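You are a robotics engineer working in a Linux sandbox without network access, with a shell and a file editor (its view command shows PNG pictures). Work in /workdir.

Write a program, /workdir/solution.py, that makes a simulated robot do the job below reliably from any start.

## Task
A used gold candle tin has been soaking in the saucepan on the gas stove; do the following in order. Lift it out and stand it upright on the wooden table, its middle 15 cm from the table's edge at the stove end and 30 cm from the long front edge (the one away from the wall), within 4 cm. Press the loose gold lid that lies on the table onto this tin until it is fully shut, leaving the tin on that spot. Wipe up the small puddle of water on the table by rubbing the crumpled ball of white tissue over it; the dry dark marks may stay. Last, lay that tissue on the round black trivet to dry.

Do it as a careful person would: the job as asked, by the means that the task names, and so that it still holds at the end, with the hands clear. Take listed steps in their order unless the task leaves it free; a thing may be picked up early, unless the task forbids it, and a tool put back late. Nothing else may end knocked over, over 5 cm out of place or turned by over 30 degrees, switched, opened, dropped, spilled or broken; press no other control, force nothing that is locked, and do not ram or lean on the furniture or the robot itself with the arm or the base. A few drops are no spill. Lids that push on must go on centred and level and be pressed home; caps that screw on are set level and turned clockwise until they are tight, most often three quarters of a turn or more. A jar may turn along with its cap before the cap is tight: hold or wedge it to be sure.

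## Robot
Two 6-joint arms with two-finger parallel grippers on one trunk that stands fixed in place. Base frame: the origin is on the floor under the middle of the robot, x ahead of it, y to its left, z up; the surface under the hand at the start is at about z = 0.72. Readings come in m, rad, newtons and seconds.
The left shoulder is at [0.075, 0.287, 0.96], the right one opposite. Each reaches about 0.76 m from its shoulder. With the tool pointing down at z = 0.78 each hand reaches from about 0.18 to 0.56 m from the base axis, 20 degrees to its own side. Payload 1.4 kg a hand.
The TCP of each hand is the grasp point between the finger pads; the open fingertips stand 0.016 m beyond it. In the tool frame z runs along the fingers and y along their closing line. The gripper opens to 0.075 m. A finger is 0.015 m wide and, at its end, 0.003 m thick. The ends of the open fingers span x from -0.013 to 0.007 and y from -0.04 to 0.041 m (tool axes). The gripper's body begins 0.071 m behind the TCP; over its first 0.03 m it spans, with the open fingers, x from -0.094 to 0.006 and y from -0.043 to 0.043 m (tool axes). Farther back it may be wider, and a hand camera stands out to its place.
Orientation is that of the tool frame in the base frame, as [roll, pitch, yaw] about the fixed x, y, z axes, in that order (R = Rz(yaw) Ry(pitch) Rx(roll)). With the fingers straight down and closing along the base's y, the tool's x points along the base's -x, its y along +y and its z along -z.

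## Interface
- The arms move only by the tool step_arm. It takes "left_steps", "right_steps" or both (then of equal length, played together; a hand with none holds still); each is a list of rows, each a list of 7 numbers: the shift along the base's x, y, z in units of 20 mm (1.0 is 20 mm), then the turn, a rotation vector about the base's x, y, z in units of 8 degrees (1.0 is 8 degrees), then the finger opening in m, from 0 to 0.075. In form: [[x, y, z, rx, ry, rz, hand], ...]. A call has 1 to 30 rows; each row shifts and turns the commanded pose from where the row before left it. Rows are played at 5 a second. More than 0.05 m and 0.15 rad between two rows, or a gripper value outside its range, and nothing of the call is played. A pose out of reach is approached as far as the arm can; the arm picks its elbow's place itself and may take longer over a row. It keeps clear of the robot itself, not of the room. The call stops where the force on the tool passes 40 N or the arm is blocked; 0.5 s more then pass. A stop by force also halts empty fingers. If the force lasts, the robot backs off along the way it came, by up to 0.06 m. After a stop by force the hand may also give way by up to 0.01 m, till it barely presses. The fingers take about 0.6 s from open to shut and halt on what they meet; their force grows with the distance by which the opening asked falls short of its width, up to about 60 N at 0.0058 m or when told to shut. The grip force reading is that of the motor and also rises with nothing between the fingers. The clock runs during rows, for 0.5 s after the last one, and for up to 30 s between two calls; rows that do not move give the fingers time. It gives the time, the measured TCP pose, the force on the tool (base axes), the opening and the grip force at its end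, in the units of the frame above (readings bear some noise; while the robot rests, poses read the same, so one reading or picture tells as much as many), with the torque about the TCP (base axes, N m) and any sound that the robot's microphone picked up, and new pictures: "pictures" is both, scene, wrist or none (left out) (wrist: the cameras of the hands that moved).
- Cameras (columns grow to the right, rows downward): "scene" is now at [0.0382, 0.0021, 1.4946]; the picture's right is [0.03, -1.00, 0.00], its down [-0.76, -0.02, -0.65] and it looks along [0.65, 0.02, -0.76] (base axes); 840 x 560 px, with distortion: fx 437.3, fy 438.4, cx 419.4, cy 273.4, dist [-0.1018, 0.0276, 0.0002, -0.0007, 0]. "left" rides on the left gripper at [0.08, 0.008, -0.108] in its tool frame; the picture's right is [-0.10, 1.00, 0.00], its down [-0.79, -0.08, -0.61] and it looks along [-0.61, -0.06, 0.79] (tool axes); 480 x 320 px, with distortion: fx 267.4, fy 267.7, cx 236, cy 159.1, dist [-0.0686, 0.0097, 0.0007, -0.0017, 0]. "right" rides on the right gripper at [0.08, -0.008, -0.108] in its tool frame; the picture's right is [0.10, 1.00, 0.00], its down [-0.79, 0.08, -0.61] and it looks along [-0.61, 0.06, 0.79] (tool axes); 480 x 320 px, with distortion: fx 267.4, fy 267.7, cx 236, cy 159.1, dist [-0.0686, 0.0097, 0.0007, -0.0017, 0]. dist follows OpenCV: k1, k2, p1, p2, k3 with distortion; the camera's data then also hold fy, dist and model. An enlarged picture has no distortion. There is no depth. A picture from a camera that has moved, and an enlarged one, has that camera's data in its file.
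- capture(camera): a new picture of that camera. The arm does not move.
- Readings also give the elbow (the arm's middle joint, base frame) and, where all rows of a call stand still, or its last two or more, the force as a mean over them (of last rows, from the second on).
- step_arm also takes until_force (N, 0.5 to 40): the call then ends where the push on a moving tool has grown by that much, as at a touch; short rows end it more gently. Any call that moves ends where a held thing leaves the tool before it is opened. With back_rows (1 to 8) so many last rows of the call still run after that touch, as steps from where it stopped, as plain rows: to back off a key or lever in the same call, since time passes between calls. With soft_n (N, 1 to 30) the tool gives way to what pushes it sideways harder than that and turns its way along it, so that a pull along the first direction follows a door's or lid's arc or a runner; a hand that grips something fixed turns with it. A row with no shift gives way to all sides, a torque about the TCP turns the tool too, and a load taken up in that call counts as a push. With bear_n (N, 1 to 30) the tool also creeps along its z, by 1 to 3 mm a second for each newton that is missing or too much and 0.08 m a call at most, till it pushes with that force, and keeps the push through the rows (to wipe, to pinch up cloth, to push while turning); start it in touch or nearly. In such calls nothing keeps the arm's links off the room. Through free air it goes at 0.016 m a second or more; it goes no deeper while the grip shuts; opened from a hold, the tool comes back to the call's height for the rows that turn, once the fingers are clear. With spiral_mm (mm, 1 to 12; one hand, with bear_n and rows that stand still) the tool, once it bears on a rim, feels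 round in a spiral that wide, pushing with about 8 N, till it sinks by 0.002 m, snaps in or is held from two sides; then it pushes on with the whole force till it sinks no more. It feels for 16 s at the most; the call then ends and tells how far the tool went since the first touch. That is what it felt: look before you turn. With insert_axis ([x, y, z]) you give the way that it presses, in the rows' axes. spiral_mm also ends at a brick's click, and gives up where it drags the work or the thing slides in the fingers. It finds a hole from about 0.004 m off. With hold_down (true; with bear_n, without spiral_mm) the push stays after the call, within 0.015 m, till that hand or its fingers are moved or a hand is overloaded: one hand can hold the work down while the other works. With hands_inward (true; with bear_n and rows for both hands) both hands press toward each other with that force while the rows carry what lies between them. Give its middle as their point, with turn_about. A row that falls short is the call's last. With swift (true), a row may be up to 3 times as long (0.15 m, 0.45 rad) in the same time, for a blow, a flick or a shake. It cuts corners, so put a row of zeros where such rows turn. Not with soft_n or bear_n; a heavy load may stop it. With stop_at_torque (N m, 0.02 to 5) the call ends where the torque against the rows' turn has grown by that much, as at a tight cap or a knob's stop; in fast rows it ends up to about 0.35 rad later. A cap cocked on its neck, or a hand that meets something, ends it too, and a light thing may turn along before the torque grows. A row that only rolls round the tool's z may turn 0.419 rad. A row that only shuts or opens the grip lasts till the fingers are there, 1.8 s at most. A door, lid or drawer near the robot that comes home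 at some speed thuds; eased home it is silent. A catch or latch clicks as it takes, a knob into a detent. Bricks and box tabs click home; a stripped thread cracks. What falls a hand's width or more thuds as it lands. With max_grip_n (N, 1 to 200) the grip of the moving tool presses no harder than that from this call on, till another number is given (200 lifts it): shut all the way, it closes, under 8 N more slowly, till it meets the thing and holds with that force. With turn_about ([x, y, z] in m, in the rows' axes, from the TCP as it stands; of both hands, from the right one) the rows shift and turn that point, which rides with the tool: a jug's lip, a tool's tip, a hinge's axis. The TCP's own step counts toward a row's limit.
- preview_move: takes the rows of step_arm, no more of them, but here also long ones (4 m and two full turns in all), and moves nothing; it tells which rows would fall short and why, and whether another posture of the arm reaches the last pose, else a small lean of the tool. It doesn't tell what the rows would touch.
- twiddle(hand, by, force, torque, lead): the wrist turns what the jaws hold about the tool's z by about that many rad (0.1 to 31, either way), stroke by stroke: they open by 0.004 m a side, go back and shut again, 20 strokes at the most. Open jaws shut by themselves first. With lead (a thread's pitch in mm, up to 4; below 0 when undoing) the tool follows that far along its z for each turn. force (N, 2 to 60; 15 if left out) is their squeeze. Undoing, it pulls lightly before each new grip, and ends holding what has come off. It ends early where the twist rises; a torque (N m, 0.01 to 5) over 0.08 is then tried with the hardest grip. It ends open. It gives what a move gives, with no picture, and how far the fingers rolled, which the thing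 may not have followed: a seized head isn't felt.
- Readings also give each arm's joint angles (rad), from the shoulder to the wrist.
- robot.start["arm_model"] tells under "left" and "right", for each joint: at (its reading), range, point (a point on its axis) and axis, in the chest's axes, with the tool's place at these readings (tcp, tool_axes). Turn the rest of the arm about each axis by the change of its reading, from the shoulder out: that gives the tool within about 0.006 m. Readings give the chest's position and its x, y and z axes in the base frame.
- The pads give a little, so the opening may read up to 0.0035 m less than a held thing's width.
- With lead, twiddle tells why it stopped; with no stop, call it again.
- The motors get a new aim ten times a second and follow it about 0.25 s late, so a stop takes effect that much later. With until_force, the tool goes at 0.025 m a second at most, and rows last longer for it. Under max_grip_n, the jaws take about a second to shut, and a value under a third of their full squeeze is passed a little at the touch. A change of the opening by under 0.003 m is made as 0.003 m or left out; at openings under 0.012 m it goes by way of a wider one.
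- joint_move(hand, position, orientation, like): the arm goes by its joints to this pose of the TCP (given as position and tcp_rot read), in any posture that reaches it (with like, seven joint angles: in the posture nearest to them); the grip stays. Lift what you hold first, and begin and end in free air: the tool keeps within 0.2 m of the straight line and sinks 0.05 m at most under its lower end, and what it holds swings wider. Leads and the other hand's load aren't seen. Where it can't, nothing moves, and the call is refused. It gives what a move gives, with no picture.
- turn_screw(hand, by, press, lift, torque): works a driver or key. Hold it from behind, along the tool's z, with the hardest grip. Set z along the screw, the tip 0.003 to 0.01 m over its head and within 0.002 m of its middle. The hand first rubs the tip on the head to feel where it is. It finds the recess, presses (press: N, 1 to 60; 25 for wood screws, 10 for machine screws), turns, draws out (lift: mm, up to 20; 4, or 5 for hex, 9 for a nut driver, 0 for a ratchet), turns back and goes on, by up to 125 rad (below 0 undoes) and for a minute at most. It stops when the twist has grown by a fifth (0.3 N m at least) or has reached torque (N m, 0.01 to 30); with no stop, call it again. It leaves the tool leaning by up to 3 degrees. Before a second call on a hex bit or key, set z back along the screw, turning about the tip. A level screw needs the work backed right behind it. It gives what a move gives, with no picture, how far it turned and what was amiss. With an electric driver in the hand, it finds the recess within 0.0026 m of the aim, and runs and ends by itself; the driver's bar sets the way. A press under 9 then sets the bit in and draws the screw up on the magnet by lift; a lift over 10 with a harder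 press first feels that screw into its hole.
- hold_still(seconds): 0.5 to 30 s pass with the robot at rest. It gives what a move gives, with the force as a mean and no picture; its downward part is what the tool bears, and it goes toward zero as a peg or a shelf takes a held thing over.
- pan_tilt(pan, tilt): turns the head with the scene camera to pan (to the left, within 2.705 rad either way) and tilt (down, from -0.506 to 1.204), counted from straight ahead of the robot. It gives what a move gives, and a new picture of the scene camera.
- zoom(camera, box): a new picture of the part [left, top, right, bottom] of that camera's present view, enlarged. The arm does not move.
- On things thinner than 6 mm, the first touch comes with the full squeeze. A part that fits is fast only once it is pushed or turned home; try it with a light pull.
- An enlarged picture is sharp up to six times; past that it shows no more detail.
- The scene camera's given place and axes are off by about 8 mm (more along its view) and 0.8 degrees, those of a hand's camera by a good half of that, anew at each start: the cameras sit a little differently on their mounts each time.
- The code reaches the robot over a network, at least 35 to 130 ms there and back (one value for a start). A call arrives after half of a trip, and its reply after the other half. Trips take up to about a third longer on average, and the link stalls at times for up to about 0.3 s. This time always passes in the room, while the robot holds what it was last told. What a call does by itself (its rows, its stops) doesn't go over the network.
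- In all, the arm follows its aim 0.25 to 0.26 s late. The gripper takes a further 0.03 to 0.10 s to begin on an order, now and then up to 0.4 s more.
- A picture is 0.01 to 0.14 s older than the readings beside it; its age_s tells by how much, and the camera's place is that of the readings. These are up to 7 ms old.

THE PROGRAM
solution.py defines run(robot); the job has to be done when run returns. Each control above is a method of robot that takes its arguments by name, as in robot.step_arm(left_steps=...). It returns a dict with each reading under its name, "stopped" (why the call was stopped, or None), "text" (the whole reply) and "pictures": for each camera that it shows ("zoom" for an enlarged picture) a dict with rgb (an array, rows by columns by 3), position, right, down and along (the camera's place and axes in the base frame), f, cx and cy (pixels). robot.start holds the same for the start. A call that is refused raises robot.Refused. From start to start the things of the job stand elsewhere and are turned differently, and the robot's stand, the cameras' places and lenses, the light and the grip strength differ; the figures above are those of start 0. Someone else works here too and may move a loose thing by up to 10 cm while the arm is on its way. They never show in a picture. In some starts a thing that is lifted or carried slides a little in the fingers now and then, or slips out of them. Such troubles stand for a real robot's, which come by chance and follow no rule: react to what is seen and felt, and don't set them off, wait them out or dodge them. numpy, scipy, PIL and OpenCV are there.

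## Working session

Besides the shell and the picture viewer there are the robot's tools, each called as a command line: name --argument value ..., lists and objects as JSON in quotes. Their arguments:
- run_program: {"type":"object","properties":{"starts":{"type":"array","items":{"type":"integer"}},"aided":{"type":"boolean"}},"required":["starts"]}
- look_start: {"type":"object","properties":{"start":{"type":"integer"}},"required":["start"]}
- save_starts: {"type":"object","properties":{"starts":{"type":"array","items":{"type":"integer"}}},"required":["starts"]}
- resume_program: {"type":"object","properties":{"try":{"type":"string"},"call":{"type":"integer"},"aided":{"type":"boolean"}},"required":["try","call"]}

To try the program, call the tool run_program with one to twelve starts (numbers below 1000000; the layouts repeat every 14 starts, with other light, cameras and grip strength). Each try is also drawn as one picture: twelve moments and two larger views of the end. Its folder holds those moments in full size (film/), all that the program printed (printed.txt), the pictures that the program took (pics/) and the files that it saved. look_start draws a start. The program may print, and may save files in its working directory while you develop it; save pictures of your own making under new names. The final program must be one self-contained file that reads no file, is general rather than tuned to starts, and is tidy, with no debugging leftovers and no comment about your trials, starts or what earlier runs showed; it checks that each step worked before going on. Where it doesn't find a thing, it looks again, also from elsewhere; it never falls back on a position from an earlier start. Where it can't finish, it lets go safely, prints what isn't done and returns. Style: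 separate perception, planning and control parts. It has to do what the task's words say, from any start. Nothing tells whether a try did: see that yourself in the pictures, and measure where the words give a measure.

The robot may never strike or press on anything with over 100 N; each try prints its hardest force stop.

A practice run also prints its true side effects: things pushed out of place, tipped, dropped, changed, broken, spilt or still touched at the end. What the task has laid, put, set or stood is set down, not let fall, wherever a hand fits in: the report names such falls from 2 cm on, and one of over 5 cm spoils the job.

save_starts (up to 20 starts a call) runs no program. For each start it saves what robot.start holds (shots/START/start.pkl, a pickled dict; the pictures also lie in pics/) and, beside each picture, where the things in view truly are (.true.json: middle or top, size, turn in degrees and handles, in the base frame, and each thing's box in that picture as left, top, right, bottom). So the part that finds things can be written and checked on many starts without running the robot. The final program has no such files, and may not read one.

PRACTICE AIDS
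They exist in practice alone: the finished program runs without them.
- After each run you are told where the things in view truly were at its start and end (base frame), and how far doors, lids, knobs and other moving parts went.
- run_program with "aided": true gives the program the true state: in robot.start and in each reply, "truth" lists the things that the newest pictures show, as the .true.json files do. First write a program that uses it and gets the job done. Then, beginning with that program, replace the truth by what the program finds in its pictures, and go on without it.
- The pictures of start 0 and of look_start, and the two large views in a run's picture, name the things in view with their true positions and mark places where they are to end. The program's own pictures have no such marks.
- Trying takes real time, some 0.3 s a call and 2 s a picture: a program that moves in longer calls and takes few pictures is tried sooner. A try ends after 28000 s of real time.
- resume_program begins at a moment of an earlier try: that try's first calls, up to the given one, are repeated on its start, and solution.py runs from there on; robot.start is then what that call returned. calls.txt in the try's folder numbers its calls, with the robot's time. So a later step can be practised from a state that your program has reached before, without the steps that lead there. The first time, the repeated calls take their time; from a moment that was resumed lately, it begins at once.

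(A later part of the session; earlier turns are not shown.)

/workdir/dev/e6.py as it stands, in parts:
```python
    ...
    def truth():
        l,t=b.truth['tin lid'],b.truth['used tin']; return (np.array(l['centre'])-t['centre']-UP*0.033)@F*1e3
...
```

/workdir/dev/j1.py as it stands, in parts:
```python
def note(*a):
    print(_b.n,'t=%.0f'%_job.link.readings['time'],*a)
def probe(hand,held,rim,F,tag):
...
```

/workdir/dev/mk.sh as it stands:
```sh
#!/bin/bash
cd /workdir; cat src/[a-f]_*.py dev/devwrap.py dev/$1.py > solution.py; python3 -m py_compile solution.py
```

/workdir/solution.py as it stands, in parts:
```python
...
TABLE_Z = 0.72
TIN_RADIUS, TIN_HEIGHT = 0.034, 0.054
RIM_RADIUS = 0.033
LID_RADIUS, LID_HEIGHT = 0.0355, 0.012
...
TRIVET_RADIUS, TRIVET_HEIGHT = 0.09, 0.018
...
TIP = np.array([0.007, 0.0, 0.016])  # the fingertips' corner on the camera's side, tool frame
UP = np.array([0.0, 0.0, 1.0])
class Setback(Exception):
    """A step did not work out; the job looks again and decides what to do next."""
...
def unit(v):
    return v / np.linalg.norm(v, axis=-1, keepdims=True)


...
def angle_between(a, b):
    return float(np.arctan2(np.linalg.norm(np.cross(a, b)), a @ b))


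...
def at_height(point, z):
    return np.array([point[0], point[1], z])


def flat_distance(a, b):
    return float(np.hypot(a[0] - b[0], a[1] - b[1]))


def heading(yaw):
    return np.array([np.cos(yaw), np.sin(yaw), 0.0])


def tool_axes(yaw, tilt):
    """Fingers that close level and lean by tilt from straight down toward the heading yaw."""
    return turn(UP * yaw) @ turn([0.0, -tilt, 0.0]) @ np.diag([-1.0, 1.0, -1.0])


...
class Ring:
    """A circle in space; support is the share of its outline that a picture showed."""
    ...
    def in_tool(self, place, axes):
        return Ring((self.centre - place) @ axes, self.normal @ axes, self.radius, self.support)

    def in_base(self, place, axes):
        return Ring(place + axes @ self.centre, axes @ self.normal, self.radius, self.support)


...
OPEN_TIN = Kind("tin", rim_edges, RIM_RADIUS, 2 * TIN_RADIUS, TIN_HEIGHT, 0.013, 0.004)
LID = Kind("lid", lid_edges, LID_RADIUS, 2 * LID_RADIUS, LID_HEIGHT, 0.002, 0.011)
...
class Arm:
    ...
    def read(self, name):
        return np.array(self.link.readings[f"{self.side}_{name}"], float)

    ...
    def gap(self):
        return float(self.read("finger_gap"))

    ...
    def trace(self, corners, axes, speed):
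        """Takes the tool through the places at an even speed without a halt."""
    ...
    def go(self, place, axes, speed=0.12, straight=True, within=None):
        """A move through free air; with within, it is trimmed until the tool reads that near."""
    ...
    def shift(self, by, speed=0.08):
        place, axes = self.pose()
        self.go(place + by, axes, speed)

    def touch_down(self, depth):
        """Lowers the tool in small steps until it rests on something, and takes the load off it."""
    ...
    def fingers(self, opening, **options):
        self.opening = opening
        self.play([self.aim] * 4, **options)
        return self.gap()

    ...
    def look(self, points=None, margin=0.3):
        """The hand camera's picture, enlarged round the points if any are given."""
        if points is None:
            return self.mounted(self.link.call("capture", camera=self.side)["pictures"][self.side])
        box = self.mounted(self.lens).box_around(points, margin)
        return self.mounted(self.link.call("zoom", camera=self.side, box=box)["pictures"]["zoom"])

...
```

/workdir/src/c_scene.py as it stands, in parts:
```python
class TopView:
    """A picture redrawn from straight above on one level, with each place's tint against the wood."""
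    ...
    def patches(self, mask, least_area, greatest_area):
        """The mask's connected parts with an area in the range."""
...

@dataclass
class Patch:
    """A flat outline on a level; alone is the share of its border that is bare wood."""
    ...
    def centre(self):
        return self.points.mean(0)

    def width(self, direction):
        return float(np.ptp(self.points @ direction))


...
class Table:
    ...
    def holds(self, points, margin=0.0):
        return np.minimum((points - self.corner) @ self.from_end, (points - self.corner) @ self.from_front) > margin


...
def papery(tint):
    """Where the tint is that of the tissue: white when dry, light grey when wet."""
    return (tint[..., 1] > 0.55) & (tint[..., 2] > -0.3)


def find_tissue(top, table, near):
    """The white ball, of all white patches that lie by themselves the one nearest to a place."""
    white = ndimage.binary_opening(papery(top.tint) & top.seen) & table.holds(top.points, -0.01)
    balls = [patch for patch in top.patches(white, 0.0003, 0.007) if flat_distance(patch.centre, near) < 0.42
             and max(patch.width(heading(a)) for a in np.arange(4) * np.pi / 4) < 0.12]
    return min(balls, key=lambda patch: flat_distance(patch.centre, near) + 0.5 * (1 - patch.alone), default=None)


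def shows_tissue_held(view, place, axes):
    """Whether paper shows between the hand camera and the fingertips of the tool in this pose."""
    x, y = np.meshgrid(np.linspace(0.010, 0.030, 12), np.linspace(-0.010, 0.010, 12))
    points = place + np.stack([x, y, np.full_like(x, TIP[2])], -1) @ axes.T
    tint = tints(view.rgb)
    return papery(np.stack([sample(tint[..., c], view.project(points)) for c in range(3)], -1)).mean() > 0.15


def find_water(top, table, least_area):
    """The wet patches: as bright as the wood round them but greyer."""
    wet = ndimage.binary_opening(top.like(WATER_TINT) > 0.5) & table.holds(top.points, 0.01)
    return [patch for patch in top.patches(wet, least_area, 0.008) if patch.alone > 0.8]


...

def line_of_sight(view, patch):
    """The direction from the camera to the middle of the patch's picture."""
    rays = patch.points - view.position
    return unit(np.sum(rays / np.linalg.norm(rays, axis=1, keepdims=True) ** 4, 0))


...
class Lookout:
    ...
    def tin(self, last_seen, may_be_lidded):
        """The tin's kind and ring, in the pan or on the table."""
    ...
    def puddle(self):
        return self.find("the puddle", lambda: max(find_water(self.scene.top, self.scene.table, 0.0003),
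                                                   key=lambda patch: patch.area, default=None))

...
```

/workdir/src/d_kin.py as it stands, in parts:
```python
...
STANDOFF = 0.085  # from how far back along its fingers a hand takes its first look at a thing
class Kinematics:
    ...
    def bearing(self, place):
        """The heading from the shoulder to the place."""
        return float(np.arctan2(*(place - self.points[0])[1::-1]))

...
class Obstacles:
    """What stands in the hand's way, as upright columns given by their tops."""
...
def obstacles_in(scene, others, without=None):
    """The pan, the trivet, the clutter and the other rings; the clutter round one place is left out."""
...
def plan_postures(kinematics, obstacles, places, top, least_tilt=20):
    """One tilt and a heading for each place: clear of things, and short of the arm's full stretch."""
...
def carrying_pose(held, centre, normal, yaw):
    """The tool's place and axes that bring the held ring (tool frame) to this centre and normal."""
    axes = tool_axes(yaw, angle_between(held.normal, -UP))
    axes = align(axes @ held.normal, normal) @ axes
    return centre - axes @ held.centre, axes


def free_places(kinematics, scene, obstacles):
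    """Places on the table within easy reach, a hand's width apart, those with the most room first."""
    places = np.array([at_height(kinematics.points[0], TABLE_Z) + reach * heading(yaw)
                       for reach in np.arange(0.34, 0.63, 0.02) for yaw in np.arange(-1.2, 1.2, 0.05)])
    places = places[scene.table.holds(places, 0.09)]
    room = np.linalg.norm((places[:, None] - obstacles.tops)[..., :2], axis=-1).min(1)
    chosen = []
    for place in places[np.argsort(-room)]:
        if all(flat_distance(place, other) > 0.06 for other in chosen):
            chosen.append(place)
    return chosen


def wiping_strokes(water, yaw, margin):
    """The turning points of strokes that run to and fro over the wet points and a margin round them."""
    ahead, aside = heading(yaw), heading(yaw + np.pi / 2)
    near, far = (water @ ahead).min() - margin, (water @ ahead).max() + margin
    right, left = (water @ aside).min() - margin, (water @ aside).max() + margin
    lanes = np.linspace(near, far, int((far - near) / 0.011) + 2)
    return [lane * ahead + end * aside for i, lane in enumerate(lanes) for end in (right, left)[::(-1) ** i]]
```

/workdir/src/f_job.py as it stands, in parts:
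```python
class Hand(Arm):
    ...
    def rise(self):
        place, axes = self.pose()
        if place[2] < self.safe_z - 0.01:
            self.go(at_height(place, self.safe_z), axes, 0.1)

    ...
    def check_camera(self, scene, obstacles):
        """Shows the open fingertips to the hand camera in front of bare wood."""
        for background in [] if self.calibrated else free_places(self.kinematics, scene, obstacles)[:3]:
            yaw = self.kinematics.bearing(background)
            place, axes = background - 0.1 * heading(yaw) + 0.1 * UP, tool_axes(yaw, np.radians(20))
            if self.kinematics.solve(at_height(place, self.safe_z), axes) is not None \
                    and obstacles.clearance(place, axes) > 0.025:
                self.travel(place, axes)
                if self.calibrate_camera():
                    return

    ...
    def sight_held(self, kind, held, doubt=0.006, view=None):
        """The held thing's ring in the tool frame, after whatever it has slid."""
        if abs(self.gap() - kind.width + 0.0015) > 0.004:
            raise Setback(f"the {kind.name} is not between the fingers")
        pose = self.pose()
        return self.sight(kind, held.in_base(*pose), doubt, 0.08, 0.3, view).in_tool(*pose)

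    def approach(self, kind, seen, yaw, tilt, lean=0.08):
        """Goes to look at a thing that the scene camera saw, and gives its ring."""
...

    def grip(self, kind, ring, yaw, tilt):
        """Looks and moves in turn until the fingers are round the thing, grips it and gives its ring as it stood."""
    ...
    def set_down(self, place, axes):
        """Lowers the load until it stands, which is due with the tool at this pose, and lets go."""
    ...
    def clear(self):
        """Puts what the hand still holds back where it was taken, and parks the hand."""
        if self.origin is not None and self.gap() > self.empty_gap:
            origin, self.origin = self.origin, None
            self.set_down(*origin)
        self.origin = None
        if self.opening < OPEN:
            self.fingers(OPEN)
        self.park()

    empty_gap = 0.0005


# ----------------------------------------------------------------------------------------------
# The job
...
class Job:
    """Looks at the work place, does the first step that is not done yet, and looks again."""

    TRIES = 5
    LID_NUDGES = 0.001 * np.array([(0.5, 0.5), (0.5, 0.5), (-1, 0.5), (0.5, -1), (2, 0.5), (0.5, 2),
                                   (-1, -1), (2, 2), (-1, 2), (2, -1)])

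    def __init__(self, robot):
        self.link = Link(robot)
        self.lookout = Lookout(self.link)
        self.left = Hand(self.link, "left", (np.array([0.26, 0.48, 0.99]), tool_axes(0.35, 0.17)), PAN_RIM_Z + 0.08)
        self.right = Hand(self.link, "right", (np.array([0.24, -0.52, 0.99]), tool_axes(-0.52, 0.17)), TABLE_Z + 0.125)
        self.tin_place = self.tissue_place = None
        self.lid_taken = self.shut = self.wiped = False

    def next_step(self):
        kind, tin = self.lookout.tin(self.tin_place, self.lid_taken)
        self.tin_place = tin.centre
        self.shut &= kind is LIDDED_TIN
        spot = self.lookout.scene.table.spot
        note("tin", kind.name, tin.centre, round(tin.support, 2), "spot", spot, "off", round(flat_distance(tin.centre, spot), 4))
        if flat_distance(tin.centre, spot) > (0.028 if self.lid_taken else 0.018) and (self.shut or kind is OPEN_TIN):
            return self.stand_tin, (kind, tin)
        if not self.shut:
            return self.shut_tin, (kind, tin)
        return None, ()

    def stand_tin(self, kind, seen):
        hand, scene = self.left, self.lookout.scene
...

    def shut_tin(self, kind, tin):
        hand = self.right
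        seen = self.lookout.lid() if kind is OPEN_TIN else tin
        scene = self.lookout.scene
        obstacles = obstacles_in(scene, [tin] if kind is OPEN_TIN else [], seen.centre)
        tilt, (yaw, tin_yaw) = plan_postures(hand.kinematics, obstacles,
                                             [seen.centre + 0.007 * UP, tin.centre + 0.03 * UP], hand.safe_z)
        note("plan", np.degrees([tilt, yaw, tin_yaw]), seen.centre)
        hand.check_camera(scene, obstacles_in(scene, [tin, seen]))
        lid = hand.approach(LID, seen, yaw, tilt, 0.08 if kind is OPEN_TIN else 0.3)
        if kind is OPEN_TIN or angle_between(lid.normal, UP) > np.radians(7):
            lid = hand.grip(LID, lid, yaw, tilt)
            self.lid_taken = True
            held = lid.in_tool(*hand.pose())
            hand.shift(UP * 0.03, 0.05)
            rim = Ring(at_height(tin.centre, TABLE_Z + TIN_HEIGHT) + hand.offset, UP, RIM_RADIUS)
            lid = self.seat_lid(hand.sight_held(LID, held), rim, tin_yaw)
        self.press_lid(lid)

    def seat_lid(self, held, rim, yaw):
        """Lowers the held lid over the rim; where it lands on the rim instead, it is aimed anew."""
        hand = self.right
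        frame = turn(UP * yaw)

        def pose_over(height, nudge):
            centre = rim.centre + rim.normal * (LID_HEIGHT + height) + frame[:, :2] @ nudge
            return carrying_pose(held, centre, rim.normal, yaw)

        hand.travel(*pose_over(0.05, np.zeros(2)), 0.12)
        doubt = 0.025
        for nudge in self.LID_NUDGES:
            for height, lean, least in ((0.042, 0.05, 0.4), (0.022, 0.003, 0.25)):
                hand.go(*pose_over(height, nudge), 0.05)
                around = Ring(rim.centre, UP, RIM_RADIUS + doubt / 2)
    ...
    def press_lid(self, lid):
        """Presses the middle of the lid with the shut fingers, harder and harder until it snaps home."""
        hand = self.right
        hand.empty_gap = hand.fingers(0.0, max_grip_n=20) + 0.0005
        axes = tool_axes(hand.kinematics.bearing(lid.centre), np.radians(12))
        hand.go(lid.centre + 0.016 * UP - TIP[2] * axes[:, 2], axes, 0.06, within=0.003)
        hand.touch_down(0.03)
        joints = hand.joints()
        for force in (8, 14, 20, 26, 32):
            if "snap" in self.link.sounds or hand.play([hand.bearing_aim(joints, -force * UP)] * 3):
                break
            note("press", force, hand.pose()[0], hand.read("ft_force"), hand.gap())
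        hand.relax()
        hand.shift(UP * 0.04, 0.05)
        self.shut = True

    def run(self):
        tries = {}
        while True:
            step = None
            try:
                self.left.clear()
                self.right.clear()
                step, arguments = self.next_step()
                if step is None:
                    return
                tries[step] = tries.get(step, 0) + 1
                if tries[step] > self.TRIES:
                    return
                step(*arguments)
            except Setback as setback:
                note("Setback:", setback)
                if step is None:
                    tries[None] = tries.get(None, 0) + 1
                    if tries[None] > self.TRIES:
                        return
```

View /workdir/dev/a.png

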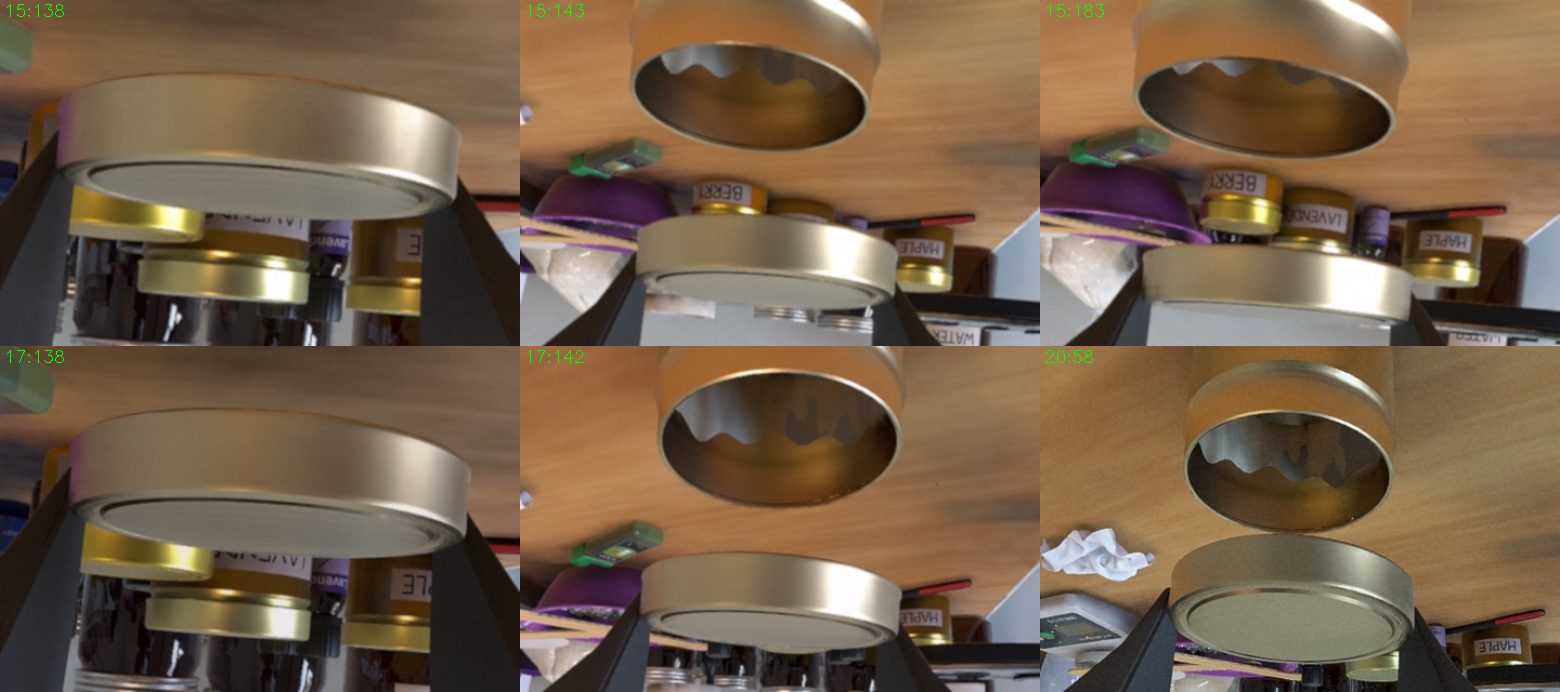

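```bash
cd /workdir && python3 - <<'E'
p='src/c_scene.py'; s=open(p).read()
s=s.replace('''def find_tissue(top, table, near):
    """The white ball, of all white patches that lie by themselves the one nearest to a place."""
    white = ndimage.binary_opening(papery(top.tint) & top.seen) & table.holds(top.points, -0.01)
    balls = [patch for patch in top.patches(white, 0.0003, 0.007) if flat_distance(patch.centre, near) < 0.42
             and max(patch.width(heading(a)) for a in np.arange(4) * np.pi / 4) < 0.12]
    return min(balls, key=lambda patch: flat_distance(patch.centre, near) + 0.5 * (1 - patch.alone), default=None)
''','''def find_tissue(top, table, near):
    """The white ball, of all white patches that lie by themselves the one nearest to a place."""
    white = ndimage.binary_opening(papery(top.tint) & top.seen) & table.holds(top.points, -0.01)
    balls = [patch for patch in top.patches(white, 0.0003, 0.007) if flat_distance(patch.centre, near) < 0.42
             and max(patch.width(heading(a)) for a in np.arange(4) * np.pi / 4) < 0.12]
    return min(balls, key=lambda patch: flat_distance(patch.centre, near) + 0.5 * (1 - patch.alone), default=None)


def tissue_ahead(view, expected):
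    """The middle of the tissue as a low camera sees it near the expected place, or None."""
    top = TopView(view, expected, 0.08, 0.001)
    balls = top.patches(ndimage.binary_opening(papery(top.tint) & top.seen), 0.0003, 0.02)
    if not balls:
        return None
    rays = min(balls, key=lambda patch: flat_distance(patch.centre, expected) / patch.area).points - view.position
    sight = np.sum(rays / np.linalg.norm(rays, axis=1, keepdims=True) ** 4, 0)
    return view.position + sight * (expected[2] - view.position[2]) / sight[2]
''')
a=s.index('def line_of_sight'); b=s.index('@dataclass\nclass Scene')
s=s[:a]+s[b:]
open(p,'w').write(s)

p='src/d_kin.py'; s=open(p).read()
a=s.index('def free_places'); b=s.index('def wiping_strokes')
s=s[:a]+'''def free_places(kinematics, scene, obstacles, farthest):
    """Dry places on the table, a hand's width apart and up to that far from the shoulder, the roomiest first."""
    places = np.array([at_height(kinematics.points[0], TABLE_Z) + reach * heading(yaw)
                       for reach in np.arange(0.32, farthest, 0.015) for yaw in np.arange(-1.2, 1.2, 0.04)])
    places = places[scene.table.holds(places, 0.08)]
    taken = np.vstack([obstacles.tops] + [patch.points[::4] for patch in find_water(scene.top, scene.table, 0.0003)])
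    room = np.linalg.norm((places[:, None] - taken)[..., :2], axis=-1).min(1)
    chosen = []
    for place in places[np.argsort(-room)]:
        if all(flat_distance(place, other) > 0.06 for other in chosen):
            chosen.append(place)
    return chosen


def soaking_rub(middle, yaw):
    """The fingertips' way for a dry tissue that trails behind them: small circles, then arcs round the water."""
    start = middle + 0.030 * heading(yaw)
    circles = [start + 0.007 * heading(angle) for angle in np.arange(0, 10 * np.pi, np.pi / 6)]
    arcs = [middle + 0.034 * heading(yaw + 1.9 * np.sin(phase)) for phase in np.arange(0, 4.01 * np.pi, np.pi / 16)]
    return np.array([start] + circles), np.array(arcs)


def keep_off(points, rings, margin):
    """The points, moved as far as needed to stay a margin outside the rings."""
    for ring in rings:
        away = (points - ring.centre) * [1, 1, 0]
        points = points + unit(away) * np.maximum(ring.radius + margin - np.linalg.norm(away, axis=1), 0)[:, None]
    return points


'''+s[b:]
s=s.replace("    return [lane * ahead + end * aside for i, lane in enumerate(lanes) for end in (right, left)[::(-1) ** i]]",
"    return np.array([lane * ahead + end * aside + TABLE_Z * UP\n                     for i, lane in enumerate(lanes) for end in np.linspace(right, left, 6)[::(-1) ** i]])")
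open(p,'w').write(s)

p='src/f_job.py'; s=open(p).read()
s=s.replace("free_places(self.kinematics, scene, obstacles)[:3]","free_places(self.kinematics, scene, obstacles, 0.58)[:3]")
s=s.replace('''        if abs(self.gap() - kind.width + 0.0015) > 0.004:
            raise Setback(f"the {kind.name} is not between the fingers")
        pose = self.pose()
        return self.sight(kind, held.in_base(*pose), doubt, 0.08, 0.3, view).in_tool(*pose)
''','''        self.feel(kind)
        pose = self.pose()
        held = self.sight(kind, held.in_base(*pose), doubt, 0.08, 0.3, view).in_tool(*pose)
        if self.calibrated:
            held.centre[1] *= kind is OPEN_TIN
        return held

    def feel(self, kind):
        if abs(self.gap() - kind.width + 0.0015) > 0.004:
            raise Setback(f"the {kind.name} is not between the fingers")
''')
s=s.replace('''        if abs(self.gap() - kind.width + 0.0015) > 0.004:
            raise Setback(f"the fingers missed the {kind.name}")
''','''        self.feel(kind)
''')
s=s.replace('''

    empty_gap = 0.0005
''','''
''').replace("self.gap() > self.empty_gap","self.gap() > 0.0005").replace("hand.empty_gap = hand.fingers(0.0, max_grip_n=20) + 0.0005","hand.fingers(0.0, max_grip_n=20)")
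a=s.index('    def shut_tin'); b=s.index('    def seat_lid')
s=s[:a]+'''    def shut_tin(self, kind, tin):
        hand = self.right
        seen = self.lookout.lid() if kind is OPEN_TIN else tin
        scene = self.lookout.scene
        obstacles = obstacles_in(scene, [tin] if kind is OPEN_TIN else [], seen.centre)
        tilt, (yaw,) = plan_postures(hand.kinematics, obstacles, [seen.centre], hand.safe_z, self.SEATING_TILT)
        note("plan", np.degrees([tilt, yaw]), seen.centre)
        hand.check_camera(scene, obstacles_in(scene, [tin, seen]))
        lid = hand.approach(LID, seen, yaw, tilt, 0.08 if kind is OPEN_TIN else 0.3)
        if kind is OPEN_TIN or angle_between(lid.normal, UP) > np.radians(7):
            lid = hand.grip(LID, lid, yaw, tilt)
            self.lid_taken = True
            if tilt > np.radians(self.SEATING_TILT + 3):
                lid = self.regrip_lid(lid, scene, obstacles)
            held = lid.in_tool(*hand.pose())
            hand.shift(UP * 0.03, 0.05)
            rim = Ring(at_height(tin.centre, TABLE_Z + TIN_HEIGHT) + hand.offset, UP, RIM_RADIUS)
            lid = self.seat_lid(hand.sight_held(LID, held), rim, hand.kinematics.bearing(rim.centre))
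        self.press_lid(lid)

    def regrip_lid(self, lid, scene, obstacles):
        """A lid gripped far out is held edge-on to the camera: it is set down nearer and gripped more steeply."""
        hand = self.right
        place = free_places(hand.kinematics, scene, obstacles, 0.44)[0] + LID_HEIGHT * UP
        tilt, (yaw,) = plan_postures(hand.kinematics, obstacles, [place], hand.safe_z, self.SEATING_TILT)
        note("regrip", place, np.degrees([tilt, yaw]))
        lid, held = Ring(place + hand.offset, lid.normal, LID_RADIUS), lid.in_tool(*hand.pose())
        hand.set_down(*carrying_pose(held, lid.centre, lid.normal, yaw))
        axes = tool_axes(yaw, tilt)
        hand.go(lid.centre - 0.8 * STANDOFF * axes[:, 2], axes)
        return hand.grip(LID, hand.sight(LID, lid, 0.025, 0.08, 0.5), yaw, tilt)

'''+s[b:]
s=s.replace('''    LID_NUDGES = 0.001 * np.array([(0.5, 0.5), (0.5, 0.5), (-1, 0.5), (0.5, -1), (2, 0.5), (0.5, 2),
                                   (-1, -1), (2, 2), (-1, 2), (2, -1)])
''','''    SEATING_TILT = 28
    LID_NUDGES = 0.0013 * np.array([(0, 0), (0, 0), (-1, 0), (0, 1), (1, 0), (0, -1), (-1, 1), (1, 1), (1, -1), (-1, -1)])
''')
s=s.replace('''        return None, ()

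    def stand_tin''','''        if STOP_AFTER_LID:
            return None, ()
        tissue = self.lookout.tissue(spot if self.tissue_place is None else self.tissue_place)
        self.tissue_place = tissue.centre
        trivet, across = self.lookout.trivet()
        note("tissue", tissue.centre, round(tissue.area * 1e4), "trivet", trivet.centre, across)
        if not self.wiped:
            return self.wipe, (tin, tissue, trivet, across)
        if np.percentile(np.linalg.norm((tissue.points - trivet.centre)[:, :2], axis=1), 90) > TRIVET_RADIUS - 0.01:
            return self.move_tissue, (tin, tissue, trivet, across)
        return None, ()

    def stand_tin''')
s=s.replace('''    def run(self):''','''    def pinch_tissue(self, tin, tissue, trivet, share):
        """Pinches the tissue that share of the way from its middle to its far edge, and lifts it."""
        hand, scene = self.right, self.lookout.scene
        outward = heading(hand.kinematics.bearing(tissue.centre))
        beyond = share * np.percentile((tissue.points - tissue.centre) @ outward, 99)
        tilt, (yaw,) = plan_postures(hand.kinematics, obstacles_in(scene, [tin], tissue.centre),
                                     [tissue.centre + (beyond - 0.005) * outward + 0.007 * UP], hand.safe_z, 36)
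        axes, ahead, aside = tool_axes(yaw, tilt), heading(yaw), heading(yaw + np.pi / 2)
        beyond = share * np.percentile((tissue.points - tissue.centre) @ ahead, 99)
        note("plan", np.degrees([tilt, yaw]), "beyond", beyond, "offset", hand.offset)
        middle = tissue.centre + hand.offset
        for move, back, up in ((hand.travel, 0.07, 0.065), (hand.go, 0.025, 0.045)):
            move(middle - back * ahead + up * UP, axes)
            seen = tissue_ahead(hand.look(), middle)
            note("  tissue seen", None if seen is None else np.round([(seen - middle) @ ahead * 1e3, (seen - middle) @ aside * 1e3], 1))
            if seen is None or abs((seen - middle) @ aside) > 0.022 or abs((seen - middle) @ ahead) > 0.03:
                raise Setback("the tissue is not where the hand expects it")
            middle = middle + ((seen - middle) @ aside) * aside
        place = middle + beyond * ahead - axes @ TIP
        hand.go(place + 0.025 * UP, axes, 0.06)
        hand.go(place + 0.005 * UP, axes, 0.04, within=0.004)
        hand.touch_down(0.03)
        hand.fingers(0.0, max_grip_n=15)
        hand.origin = hand.pose()
        note("  pinched", hand.pose()[0], ((hand.pose()[0] - place) * 1e3).round(1), hand.gap())
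        hand.rise()

    def check_tissue(self):
        hand = self.right
        if not shows_tissue_held(hand.look(), *hand.pose()):
            raise Setback("the tissue does not hang from the fingers")
        tissue_truth(hand)

    def wipe(self, tin, tissue, trivet, across):
        hand = self.right
        water = self.lookout.puddle()
        self.pinch_tissue(tin, tissue, trivet, 0.8)
        yaw = hand.kinematics.bearing(water.centre)
        axes = tool_axes(yaw, np.radians(34))
        circles, arcs = soaking_rub(water.centre, yaw)
        self.rub([(circles, 0.012), (arcs, 0.03)], axes, tin, trivet)
        for _ in range(WIPES):
            hand.go(at_height(water.centre + 0.14 * heading(yaw - 1.05), hand.safe_z), axes)
            film = self.lookout.film(water.centre, 0.08)
            note("film", round(film.area * 1e4, 1), "of", round(water.area * 1e4, 1))
            if film.area < 0.15 * water.area:
                break
            self.rub([(wiping_strokes(film.points, yaw, 0.008), 0.06)], axes, tin, trivet)
        self.wiped = True
        self.lay_tissue(trivet, across)

    def rub(self, ways, axes, tin, trivet):
        """Sets the tissue down and draws it along each (places, speed) with the fingertips just off the table."""
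        hand = self.right
        ways = [(keep_off(keep_off(places, [tin], 0.05), [trivet], 0.02) + hand.offset - axes @ TIP, speed)
                for places, speed in ways]
        start = ways[0][0][0]
        hand.go(at_height(start, hand.safe_z), axes, 0.15, straight=False)
        self.check_tissue()
        hand.go(start + 0.018 * UP, axes, 0.08, within=0.004)
        hand.touch_down(0.03)
        level = hand.pose()[0][2] + 0.002
        note("  touch", hand.pose()[0], ((hand.pose()[0] - start) * 1e3).round(1))
        for places, speed in ways:
            places[:, 2] = level
            if hand.trace(places, axes, speed):
                break
            tissue_truth(hand)
        hand.rise()

    def move_tissue(self, tin, tissue, trivet, across):
        self.pinch_tissue(tin, tissue, trivet, 0.4)
        self.lay_tissue(trivet, across)

    def lay_tissue(self, trivet, across):
        """Lowers the hanging tissue while drawing it across the trivet's bars, and lets go."""
        hand = self.right
        middle = trivet.centre + hand.offset
        yaw = hand.kinematics.bearing(middle)
        across = across * np.sign(across @ heading(yaw))
        tilt, _ = plan_postures(hand.kinematics, Obstacles([]), [middle + 0.03 * across], hand.safe_z, 26)
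        axes = tool_axes(yaw, tilt)
        hand.go(at_height(middle - 0.025 * across, hand.safe_z), axes, 0.15, straight=False)
        hand.go(middle - 0.025 * across + 0.065 * UP - axes @ TIP, axes, 0.06)
        hand.go(middle + 0.025 * across + 0.008 * UP - axes @ TIP, axes, 0.04, within=0.004)
        self.tissue_place = trivet.centre
        hand.fingers(0.04)
        tissue_truth(hand)
        hand.origin = None
        hand.shift(0.045 * UP, 0.05)

    def run(self):''')
s=s.replace("hand.fingers(0.04)","hand.fingers(0.04)")
open(p,'w').write(s)

p='dev/j1.py'; s=open(p).read()
s=s.replace('''    print(_b.n,'t=%.0f'%_job.link.readings['time'],*a)''','''    print(_b.n,'t=%.0f'%_job.link.readings['time'],*a,file=open('notes.txt','a'))
    if a[0] in('Setback:','end','film'): print(_b.n,*a)
STOP_AFTER_LID=False; WIPES=2
def tissue_truth(hand):
    t=_b.truth.get('crumpled tissue')
    if t:
        hand.look(); t=_b.truth['crumpled tissue']; note('    tissue-tcp',((t['centre']-hand.pose()[0])*1e3).round(),'open',t['lies_open'],'tcp',hand.pose()[0],hand.gap())''')
open(p,'w').write(s)
E
dev/mk.sh j1; sed -i 's/^STOP_AFTER_LID=False/STOP_AFTER_LID=True/' solution.py
```

```text
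(no output)
```

run_program --starts '[29,31,32,33,35,26]' --aided true

```text
start 29: the program ran to its end; ended at 67 s after 42 calls; force stops 0; side effects: none; picture: runs/024_start29/film.png
truly, at the start (base frame, m): used tin middle [0.424, 0.269, 0.775], turned -45.0 degrees; table middle top [0.636, -0.141, 0.72], turned -45.0 degrees; crumpled tissue middle [0.694, -0.121, 0.729], its own corners [[0.648, -0.114, 0.726], [0.698, -0.155, 0.72], [0.734, -0.123, 0.72], [0.691, -0.088, 0.721]], 61% lying open; trivet top [0.574, -0.397, 0.738], turned -117.0 degrees; saucepan middle [0.467, 0.212, 0.785], turned -57.0 degrees; gas knob middle [0.308, 0.248, 0.644], turned to -0.0 degrees (shut 0.0, open -120.0); tin lid middle [0.615, -0.007, 0.726], turned -45.0 degrees
truly, at the end (base frame, m): used tin middle [0.471, -0.058, 0.747], turned -115.0 degrees; crumpled tissue middle [0.694, -0.121, 0.729], its own corners [[0.648, -0.114, 0.726], [0.698, -0.155, 0.72], [0.734, -0.123, 0.72], [0.691, -0.088, 0.721]], 61% lying open; trivet top [0.574, -0.397, 0.738], turned -117.0 degrees; tin lid middle [0.615, -0.007, 0.726], turned -45.0 degrees; tin lid middle [0.736, 0.071, 0.751], turned -43.0 degrees; candle tin middle [0.736, 0.071, 0.738], turned -43.0 degrees; saucepan middle [0.467, 0.212, 0.785], turned -57.0 degrees; tin lid middle [0.74, 0.139, 0.769], turned -51.0 degrees; candle tin middle [0.74, 0.139, 0.747], turned -51.0 degrees; bottle cap middle [0.79, 0.089, 0.772], turned -60.0 degrees; plastic bowl middle [0.815, 0.003, 0.742], turned -45.0 degrees; pen cap middle [0.659, 0.233, 0.724], turned -108.0 degrees; wooden stick middle [0.819, 0.01, 0.765], turned -103.0 degrees; oil bottle middle [0.79, 0.089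, 0.749], turned -60.0 degrees; bottle cap middle [0.727, 0.193, 0.772], turned -37.0 degrees; trivet middle [0.574, -0.397, 0.729], turned -117.0 degrees
truly, parts that move: gas knob turns from 0 (shut) to -120 (open) degrees: -0 at the start, -0 to -0 on the way, -0 at the end
13 Setback: the tin is not where the left hand expects it
42 Setback: the left hand does not reach [ 0.472 -0.067  0.909]
42 Setback: the left hand does not reach [ 0.472 -0.067  0.909]
42 Setback: the left hand does not reach [ 0.472 -0.067  0.909]
42 Setback: the left hand does not reach [ 0.472 -0.067  0.909]
42 Setback: the left hand does not reach [ 0.472 -0.067  0.909]
42 Setback: the left hand does not reach [ 0.472 -0.067  0.909]
42 end False False

start 31: the program ran to its end; ended at 207 s after 148 calls; force stops 0; side effects: none; picture: runs/024_start31/film.png
truly, at the start (base frame, m): used tin middle [0.424, 0.198, 0.775], turned -45.0 degrees; table middle top [0.636, -0.212, 0.72], turned -45.0 degrees; crumpled tissue middle [0.694, -0.192, 0.729], its own corners [[0.648, -0.185, 0.726], [0.698, -0.226, 0.72], [0.734, -0.194, 0.72], [0.691, -0.159, 0.721]], 61% lying open; trivet top [0.607, -0.387, 0.738], turned 22.0 degrees; saucepan middle [0.467, 0.141, 0.785], turned -57.0 degrees; gas knob middle [0.308, 0.178, 0.644], turned to -0.0 degrees (shut 0.0, open -120.0); tin lid middle [0.615, -0.078, 0.726], turned -45.0 degrees; pen cap middle [0.659, 0.162, 0.724], turned -108.0 degrees; trivet middle [0.607, -0.387, 0.729], turned 22.0 degrees; tin lid middle [0.712, 0.19, 0.769], turned -47.0 degrees; fineliner pen middle [0.695, 0.152, 0.724], turned -108.0 degrees; tin lid middle [0.74, 0.068, 0.769], turned -51.0 degrees; oil bottle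 middle [0.727, 0.122, 0.749], turned -37.0 degrees; candle tin middle [0.712, 0.19, 0.747], turned -47.0 degrees; tin lid middle [0.736, 0.0, 0.751], turned -43.0 degrees; candle tin middle [0.74, 0.068, 0.747], turned -51.0 degrees
truly, at the end (base frame, m): used tin middle [0.494, -0.124, 0.747], turned -65.0 degrees; table middle top [0.636, -0.212, 0.72], turned -45.0 degrees; crumpled tissue middle [0.694, -0.192, 0.729], its own corners [[0.648, -0.185, 0.726], [0.698, -0.226, 0.72], [0.734, -0.194, 0.72], [0.691, -0.159, 0.721]], 61% lying open; trivet top [0.607, -0.387, 0.738], turned 22.0 degrees; saucepan middle [0.467, 0.141, 0.785], turned -57.0 degrees
truly, parts that move: gas knob turns from 0 (shut) to -120 (open) degrees: -0 at the start, -0 to -0 on the way, -0 at the end; lighter button slides from 0 (shut) to 4 (open) mm: -0 at the start, -0 to -0 on the way, -0 at the end
142 heard: snap
148 end True False snap

start 32: the program ran to its end; ended at 127 s after 87 calls; force stops 0; side effects: none; picture: runs/024_start32/film.png
truly, at the start (base frame, m): used tin middle [0.389, 0.233, 0.775], turned -45.0 degrees; table middle top [0.601, -0.177, 0.72], turned -45.0 degrees; crumpled tissue middle [0.658, -0.157, 0.729], its own corners [[0.613, -0.15, 0.726], [0.663, -0.19, 0.72], [0.699, -0.158, 0.72], [0.656, -0.124, 0.721]], 61% lying open; trivet top [0.6, -0.442, 0.738], turned -18.0 degrees; saucepan middle [0.431, 0.176, 0.785], turned -57.0 degrees; gas knob middle [0.272, 0.213, 0.644], turned to -0.0 degrees (shut 0.0, open -120.0); tin lid middle [0.58, -0.042, 0.726], turned -45.0 degrees
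truly, at the end (base frame, m): used tin middle [0.453, -0.087, 0.747], turned -84.0 degrees; table middle top [0.601, -0.177, 0.72], turned -45.0 degrees; crumpled tissue middle [0.658, -0.157, 0.729], its own corners [[0.613, -0.15, 0.726], [0.663, -0.19, 0.72], [0.699, -0.158, 0.72], [0.656, -0.124, 0.721]], 61% lying open; trivet top [0.6, -0.442, 0.738], turned -18.0 degrees; saucepan middle [0.431, 0.176, 0.785], turned -57.0 degrees; gas knob middle [0.272, 0.213, 0.644], turned to -0.0 degrees (shut 0.0, open -120.0)
truly, parts that move: gas knob turns from 0 (shut) to -120 (open) degrees: -0 at the start, -0 to -0 on the way, -0 at the end; lighter button slides from 0 (shut) to 4 (open) mm: -0 at the start, -0 to -0 on the way, -0 at the end
80 heard: snap
87 end True False snap

start 33: the program ran to its end; ended at 182 s after 135 calls; force stops 0; side effects: none; picture: runs/024_start33/film.png
truly, at the start (base frame, m): used tin middle [0.389, 0.233, 0.775], turned -45.0 degrees; table middle top [0.601, -0.177, 0.72], turned -45.0 degrees; crumpled tissue middle [0.658, -0.157, 0.729], its own corners [[0.613, -0.15, 0.726], [0.663, -0.19, 0.72], [0.699, -0.158, 0.72], [0.656, -0.124, 0.721]], 61% lying open; saucepan middle [0.431, 0.176, 0.785], turned -57.0 degrees; tin lid middle [0.58, -0.042, 0.726], turned -45.0 degrees; trivet middle [0.552, -0.356, 0.729], turned 71.0 degrees; gas knob middle [0.272, 0.213, 0.644], turned to -0.0 degrees (shut 0.0, open -120.0)
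truly, at the end (base frame, m): used tin middle [0.449, -0.092, 0.747], turned -82.0 degrees; table middle top [0.601, -0.177, 0.72], turned -45.0 degrees; crumpled tissue middle [0.658, -0.157, 0.729], its own corners [[0.613, -0.15, 0.726], [0.663, -0.19, 0.72], [0.699, -0.158, 0.72], [0.656, -0.124, 0.721]], 61% lying open; trivet top [0.552, -0.356, 0.738], turned 71.0 degrees; saucepan middle [0.431, 0.176, 0.785], turned -57.0 degrees; gas knob middle [0.272, 0.213, 0.644], turned to -0.0 degrees (shut 0.0, open -120.0); trivet middle [0.552, -0.356, 0.729], turned 71.0 degrees
truly, parts that move: gas knob turns from 0 (shut) to -120 (open) degrees: -0 at the start, -0 to -0 on the way, -0 at the end
13 Setback: the tin is not where the left hand expects it
129 heard: snap
135 end True False snap

start 35: the program ran to its end; ended at 128 s after 91 calls; force stops 0; side effects: none; picture: runs/024_start35/film.png
truly, at the start (base frame, m): used tin middle [0.389, 0.234, 0.775], turned -45.0 degrees; table middle top [0.601, -0.177, 0.72], turned -45.0 degrees; crumpled tissue middle [0.658, -0.156, 0.729], its own corners [[0.613, -0.15, 0.726], [0.663, -0.19, 0.72], [0.699, -0.158, 0.72], [0.656, -0.124, 0.721]], 61% lying open; trivet top [0.545, -0.445, 0.738], turned -167.0 degrees; saucepan middle [0.431, 0.176, 0.785], turned -57.0 degrees; gas knob middle [0.272, 0.213, 0.644], turned to -0.0 degrees (shut 0.0, open -120.0); tin lid middle [0.58, -0.042, 0.726], turned -45.0 degrees
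truly, at the end (base frame, m): used tin middle [0.455, -0.081, 0.747], turned -85.0 degrees; table middle top [0.601, -0.177, 0.72], turned -45.0 degrees; crumpled tissue middle [0.658, -0.156, 0.729], its own corners [[0.613, -0.15, 0.726], [0.663, -0.19, 0.72], [0.699, -0.158, 0.72], [0.656, -0.124, 0.721]], 61% lying open; trivet top [0.545, -0.445, 0.738], turned -167.0 degrees; saucepan middle [0.431, 0.176, 0.785], turned -57.0 degrees; trivet middle [0.545, -0.445, 0.729], turned -167.0 degrees; gas knob middle [0.272, 0.213, 0.644], turned to -0.0 degrees (shut 0.0, open -120.0)
truly, parts that move: gas knob turns from 0 (shut) to -120 (open) degrees: -0 at the start, -0 to -0 on the way, -0 at the end; lighter button slides from 0 (shut) to 4 (open) mm: -0 at the start, -0 to -0 on the way, -0 at the end
85 heard: snap
91 end True False snap

start 26: the program ran to its end; ended at 154 s after 111 calls; force stops 0; side effects: none; picture: runs/024_start26/film.png
truly, at the start (base frame, m): used tin middle [0.424, 0.269, 0.775], turned -45.0 degrees; table middle top [0.636, -0.141, 0.72], turned -45.0 degrees; crumpled tissue middle [0.694, -0.121, 0.729], its own corners [[0.648, -0.115, 0.726], [0.698, -0.155, 0.72], [0.734, -0.123, 0.72], [0.691, -0.089, 0.721]], 61% lying open; trivet top [0.536, -0.387, 0.738], turned -152.0 degrees; saucepan middle [0.467, 0.212, 0.785], turned -57.0 degrees; gas knob middle [0.308, 0.248, 0.644], turned to -0.0 degrees (shut 0.0, open -120.0); tin lid middle [0.615, -0.007, 0.726], turned -45.0 degrees; trivet middle [0.536, -0.387, 0.729], turned -152.0 degrees; pen cap middle [0.659, 0.233, 0.724], turned -108.0 degrees; tin lid middle [0.712, 0.261, 0.769], turned -47.0 degrees; bottle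 cap middle [0.727, 0.193, 0.772], turned -37.0 degrees; fineliner pen middle [0.695, 0.223, 0.724], turned -108.0 degrees; lighter middle [0.725, -0.027, 0.726], turned -15.0 degrees; candle tin middle [0.712, 0.261, 0.747], turned -47.0 degrees; oil bottle middle [0.727, 0.193, 0.749], turned -37.0 degrees; tin lid middle [0.74, 0.139, 0.769], turned -51.0 degrees
truly, at the end (base frame, m): used tin middle [0.482, -0.065, 0.747], turned -86.0 degrees; table middle top [0.636, -0.141, 0.72], turned -45.0 degrees; crumpled tissue middle [0.694, -0.121, 0.729], its own corners [[0.648, -0.115, 0.726], [0.698, -0.155, 0.72], [0.734, -0.123, 0.72], [0.691, -0.089, 0.721]], 61% lying open; trivet top [0.536, -0.387, 0.738], turned -152.0 degrees; saucepan middle [0.467, 0.212, 0.785], turned -57.0 degrees; trivet middle [0.536, -0.387, 0.729], turned -152.0 degrees; gas knob middle [0.308, 0.248, 0.644], turned to -0.0 degrees (shut 0.0, open -120.0)
truly, parts that move: gas knob turns from 0 (shut) to -120 (open) degrees: -0 at the start, -0 to -0 on the way, -0 at the end
104 heard: snap
111 end True False snap
```

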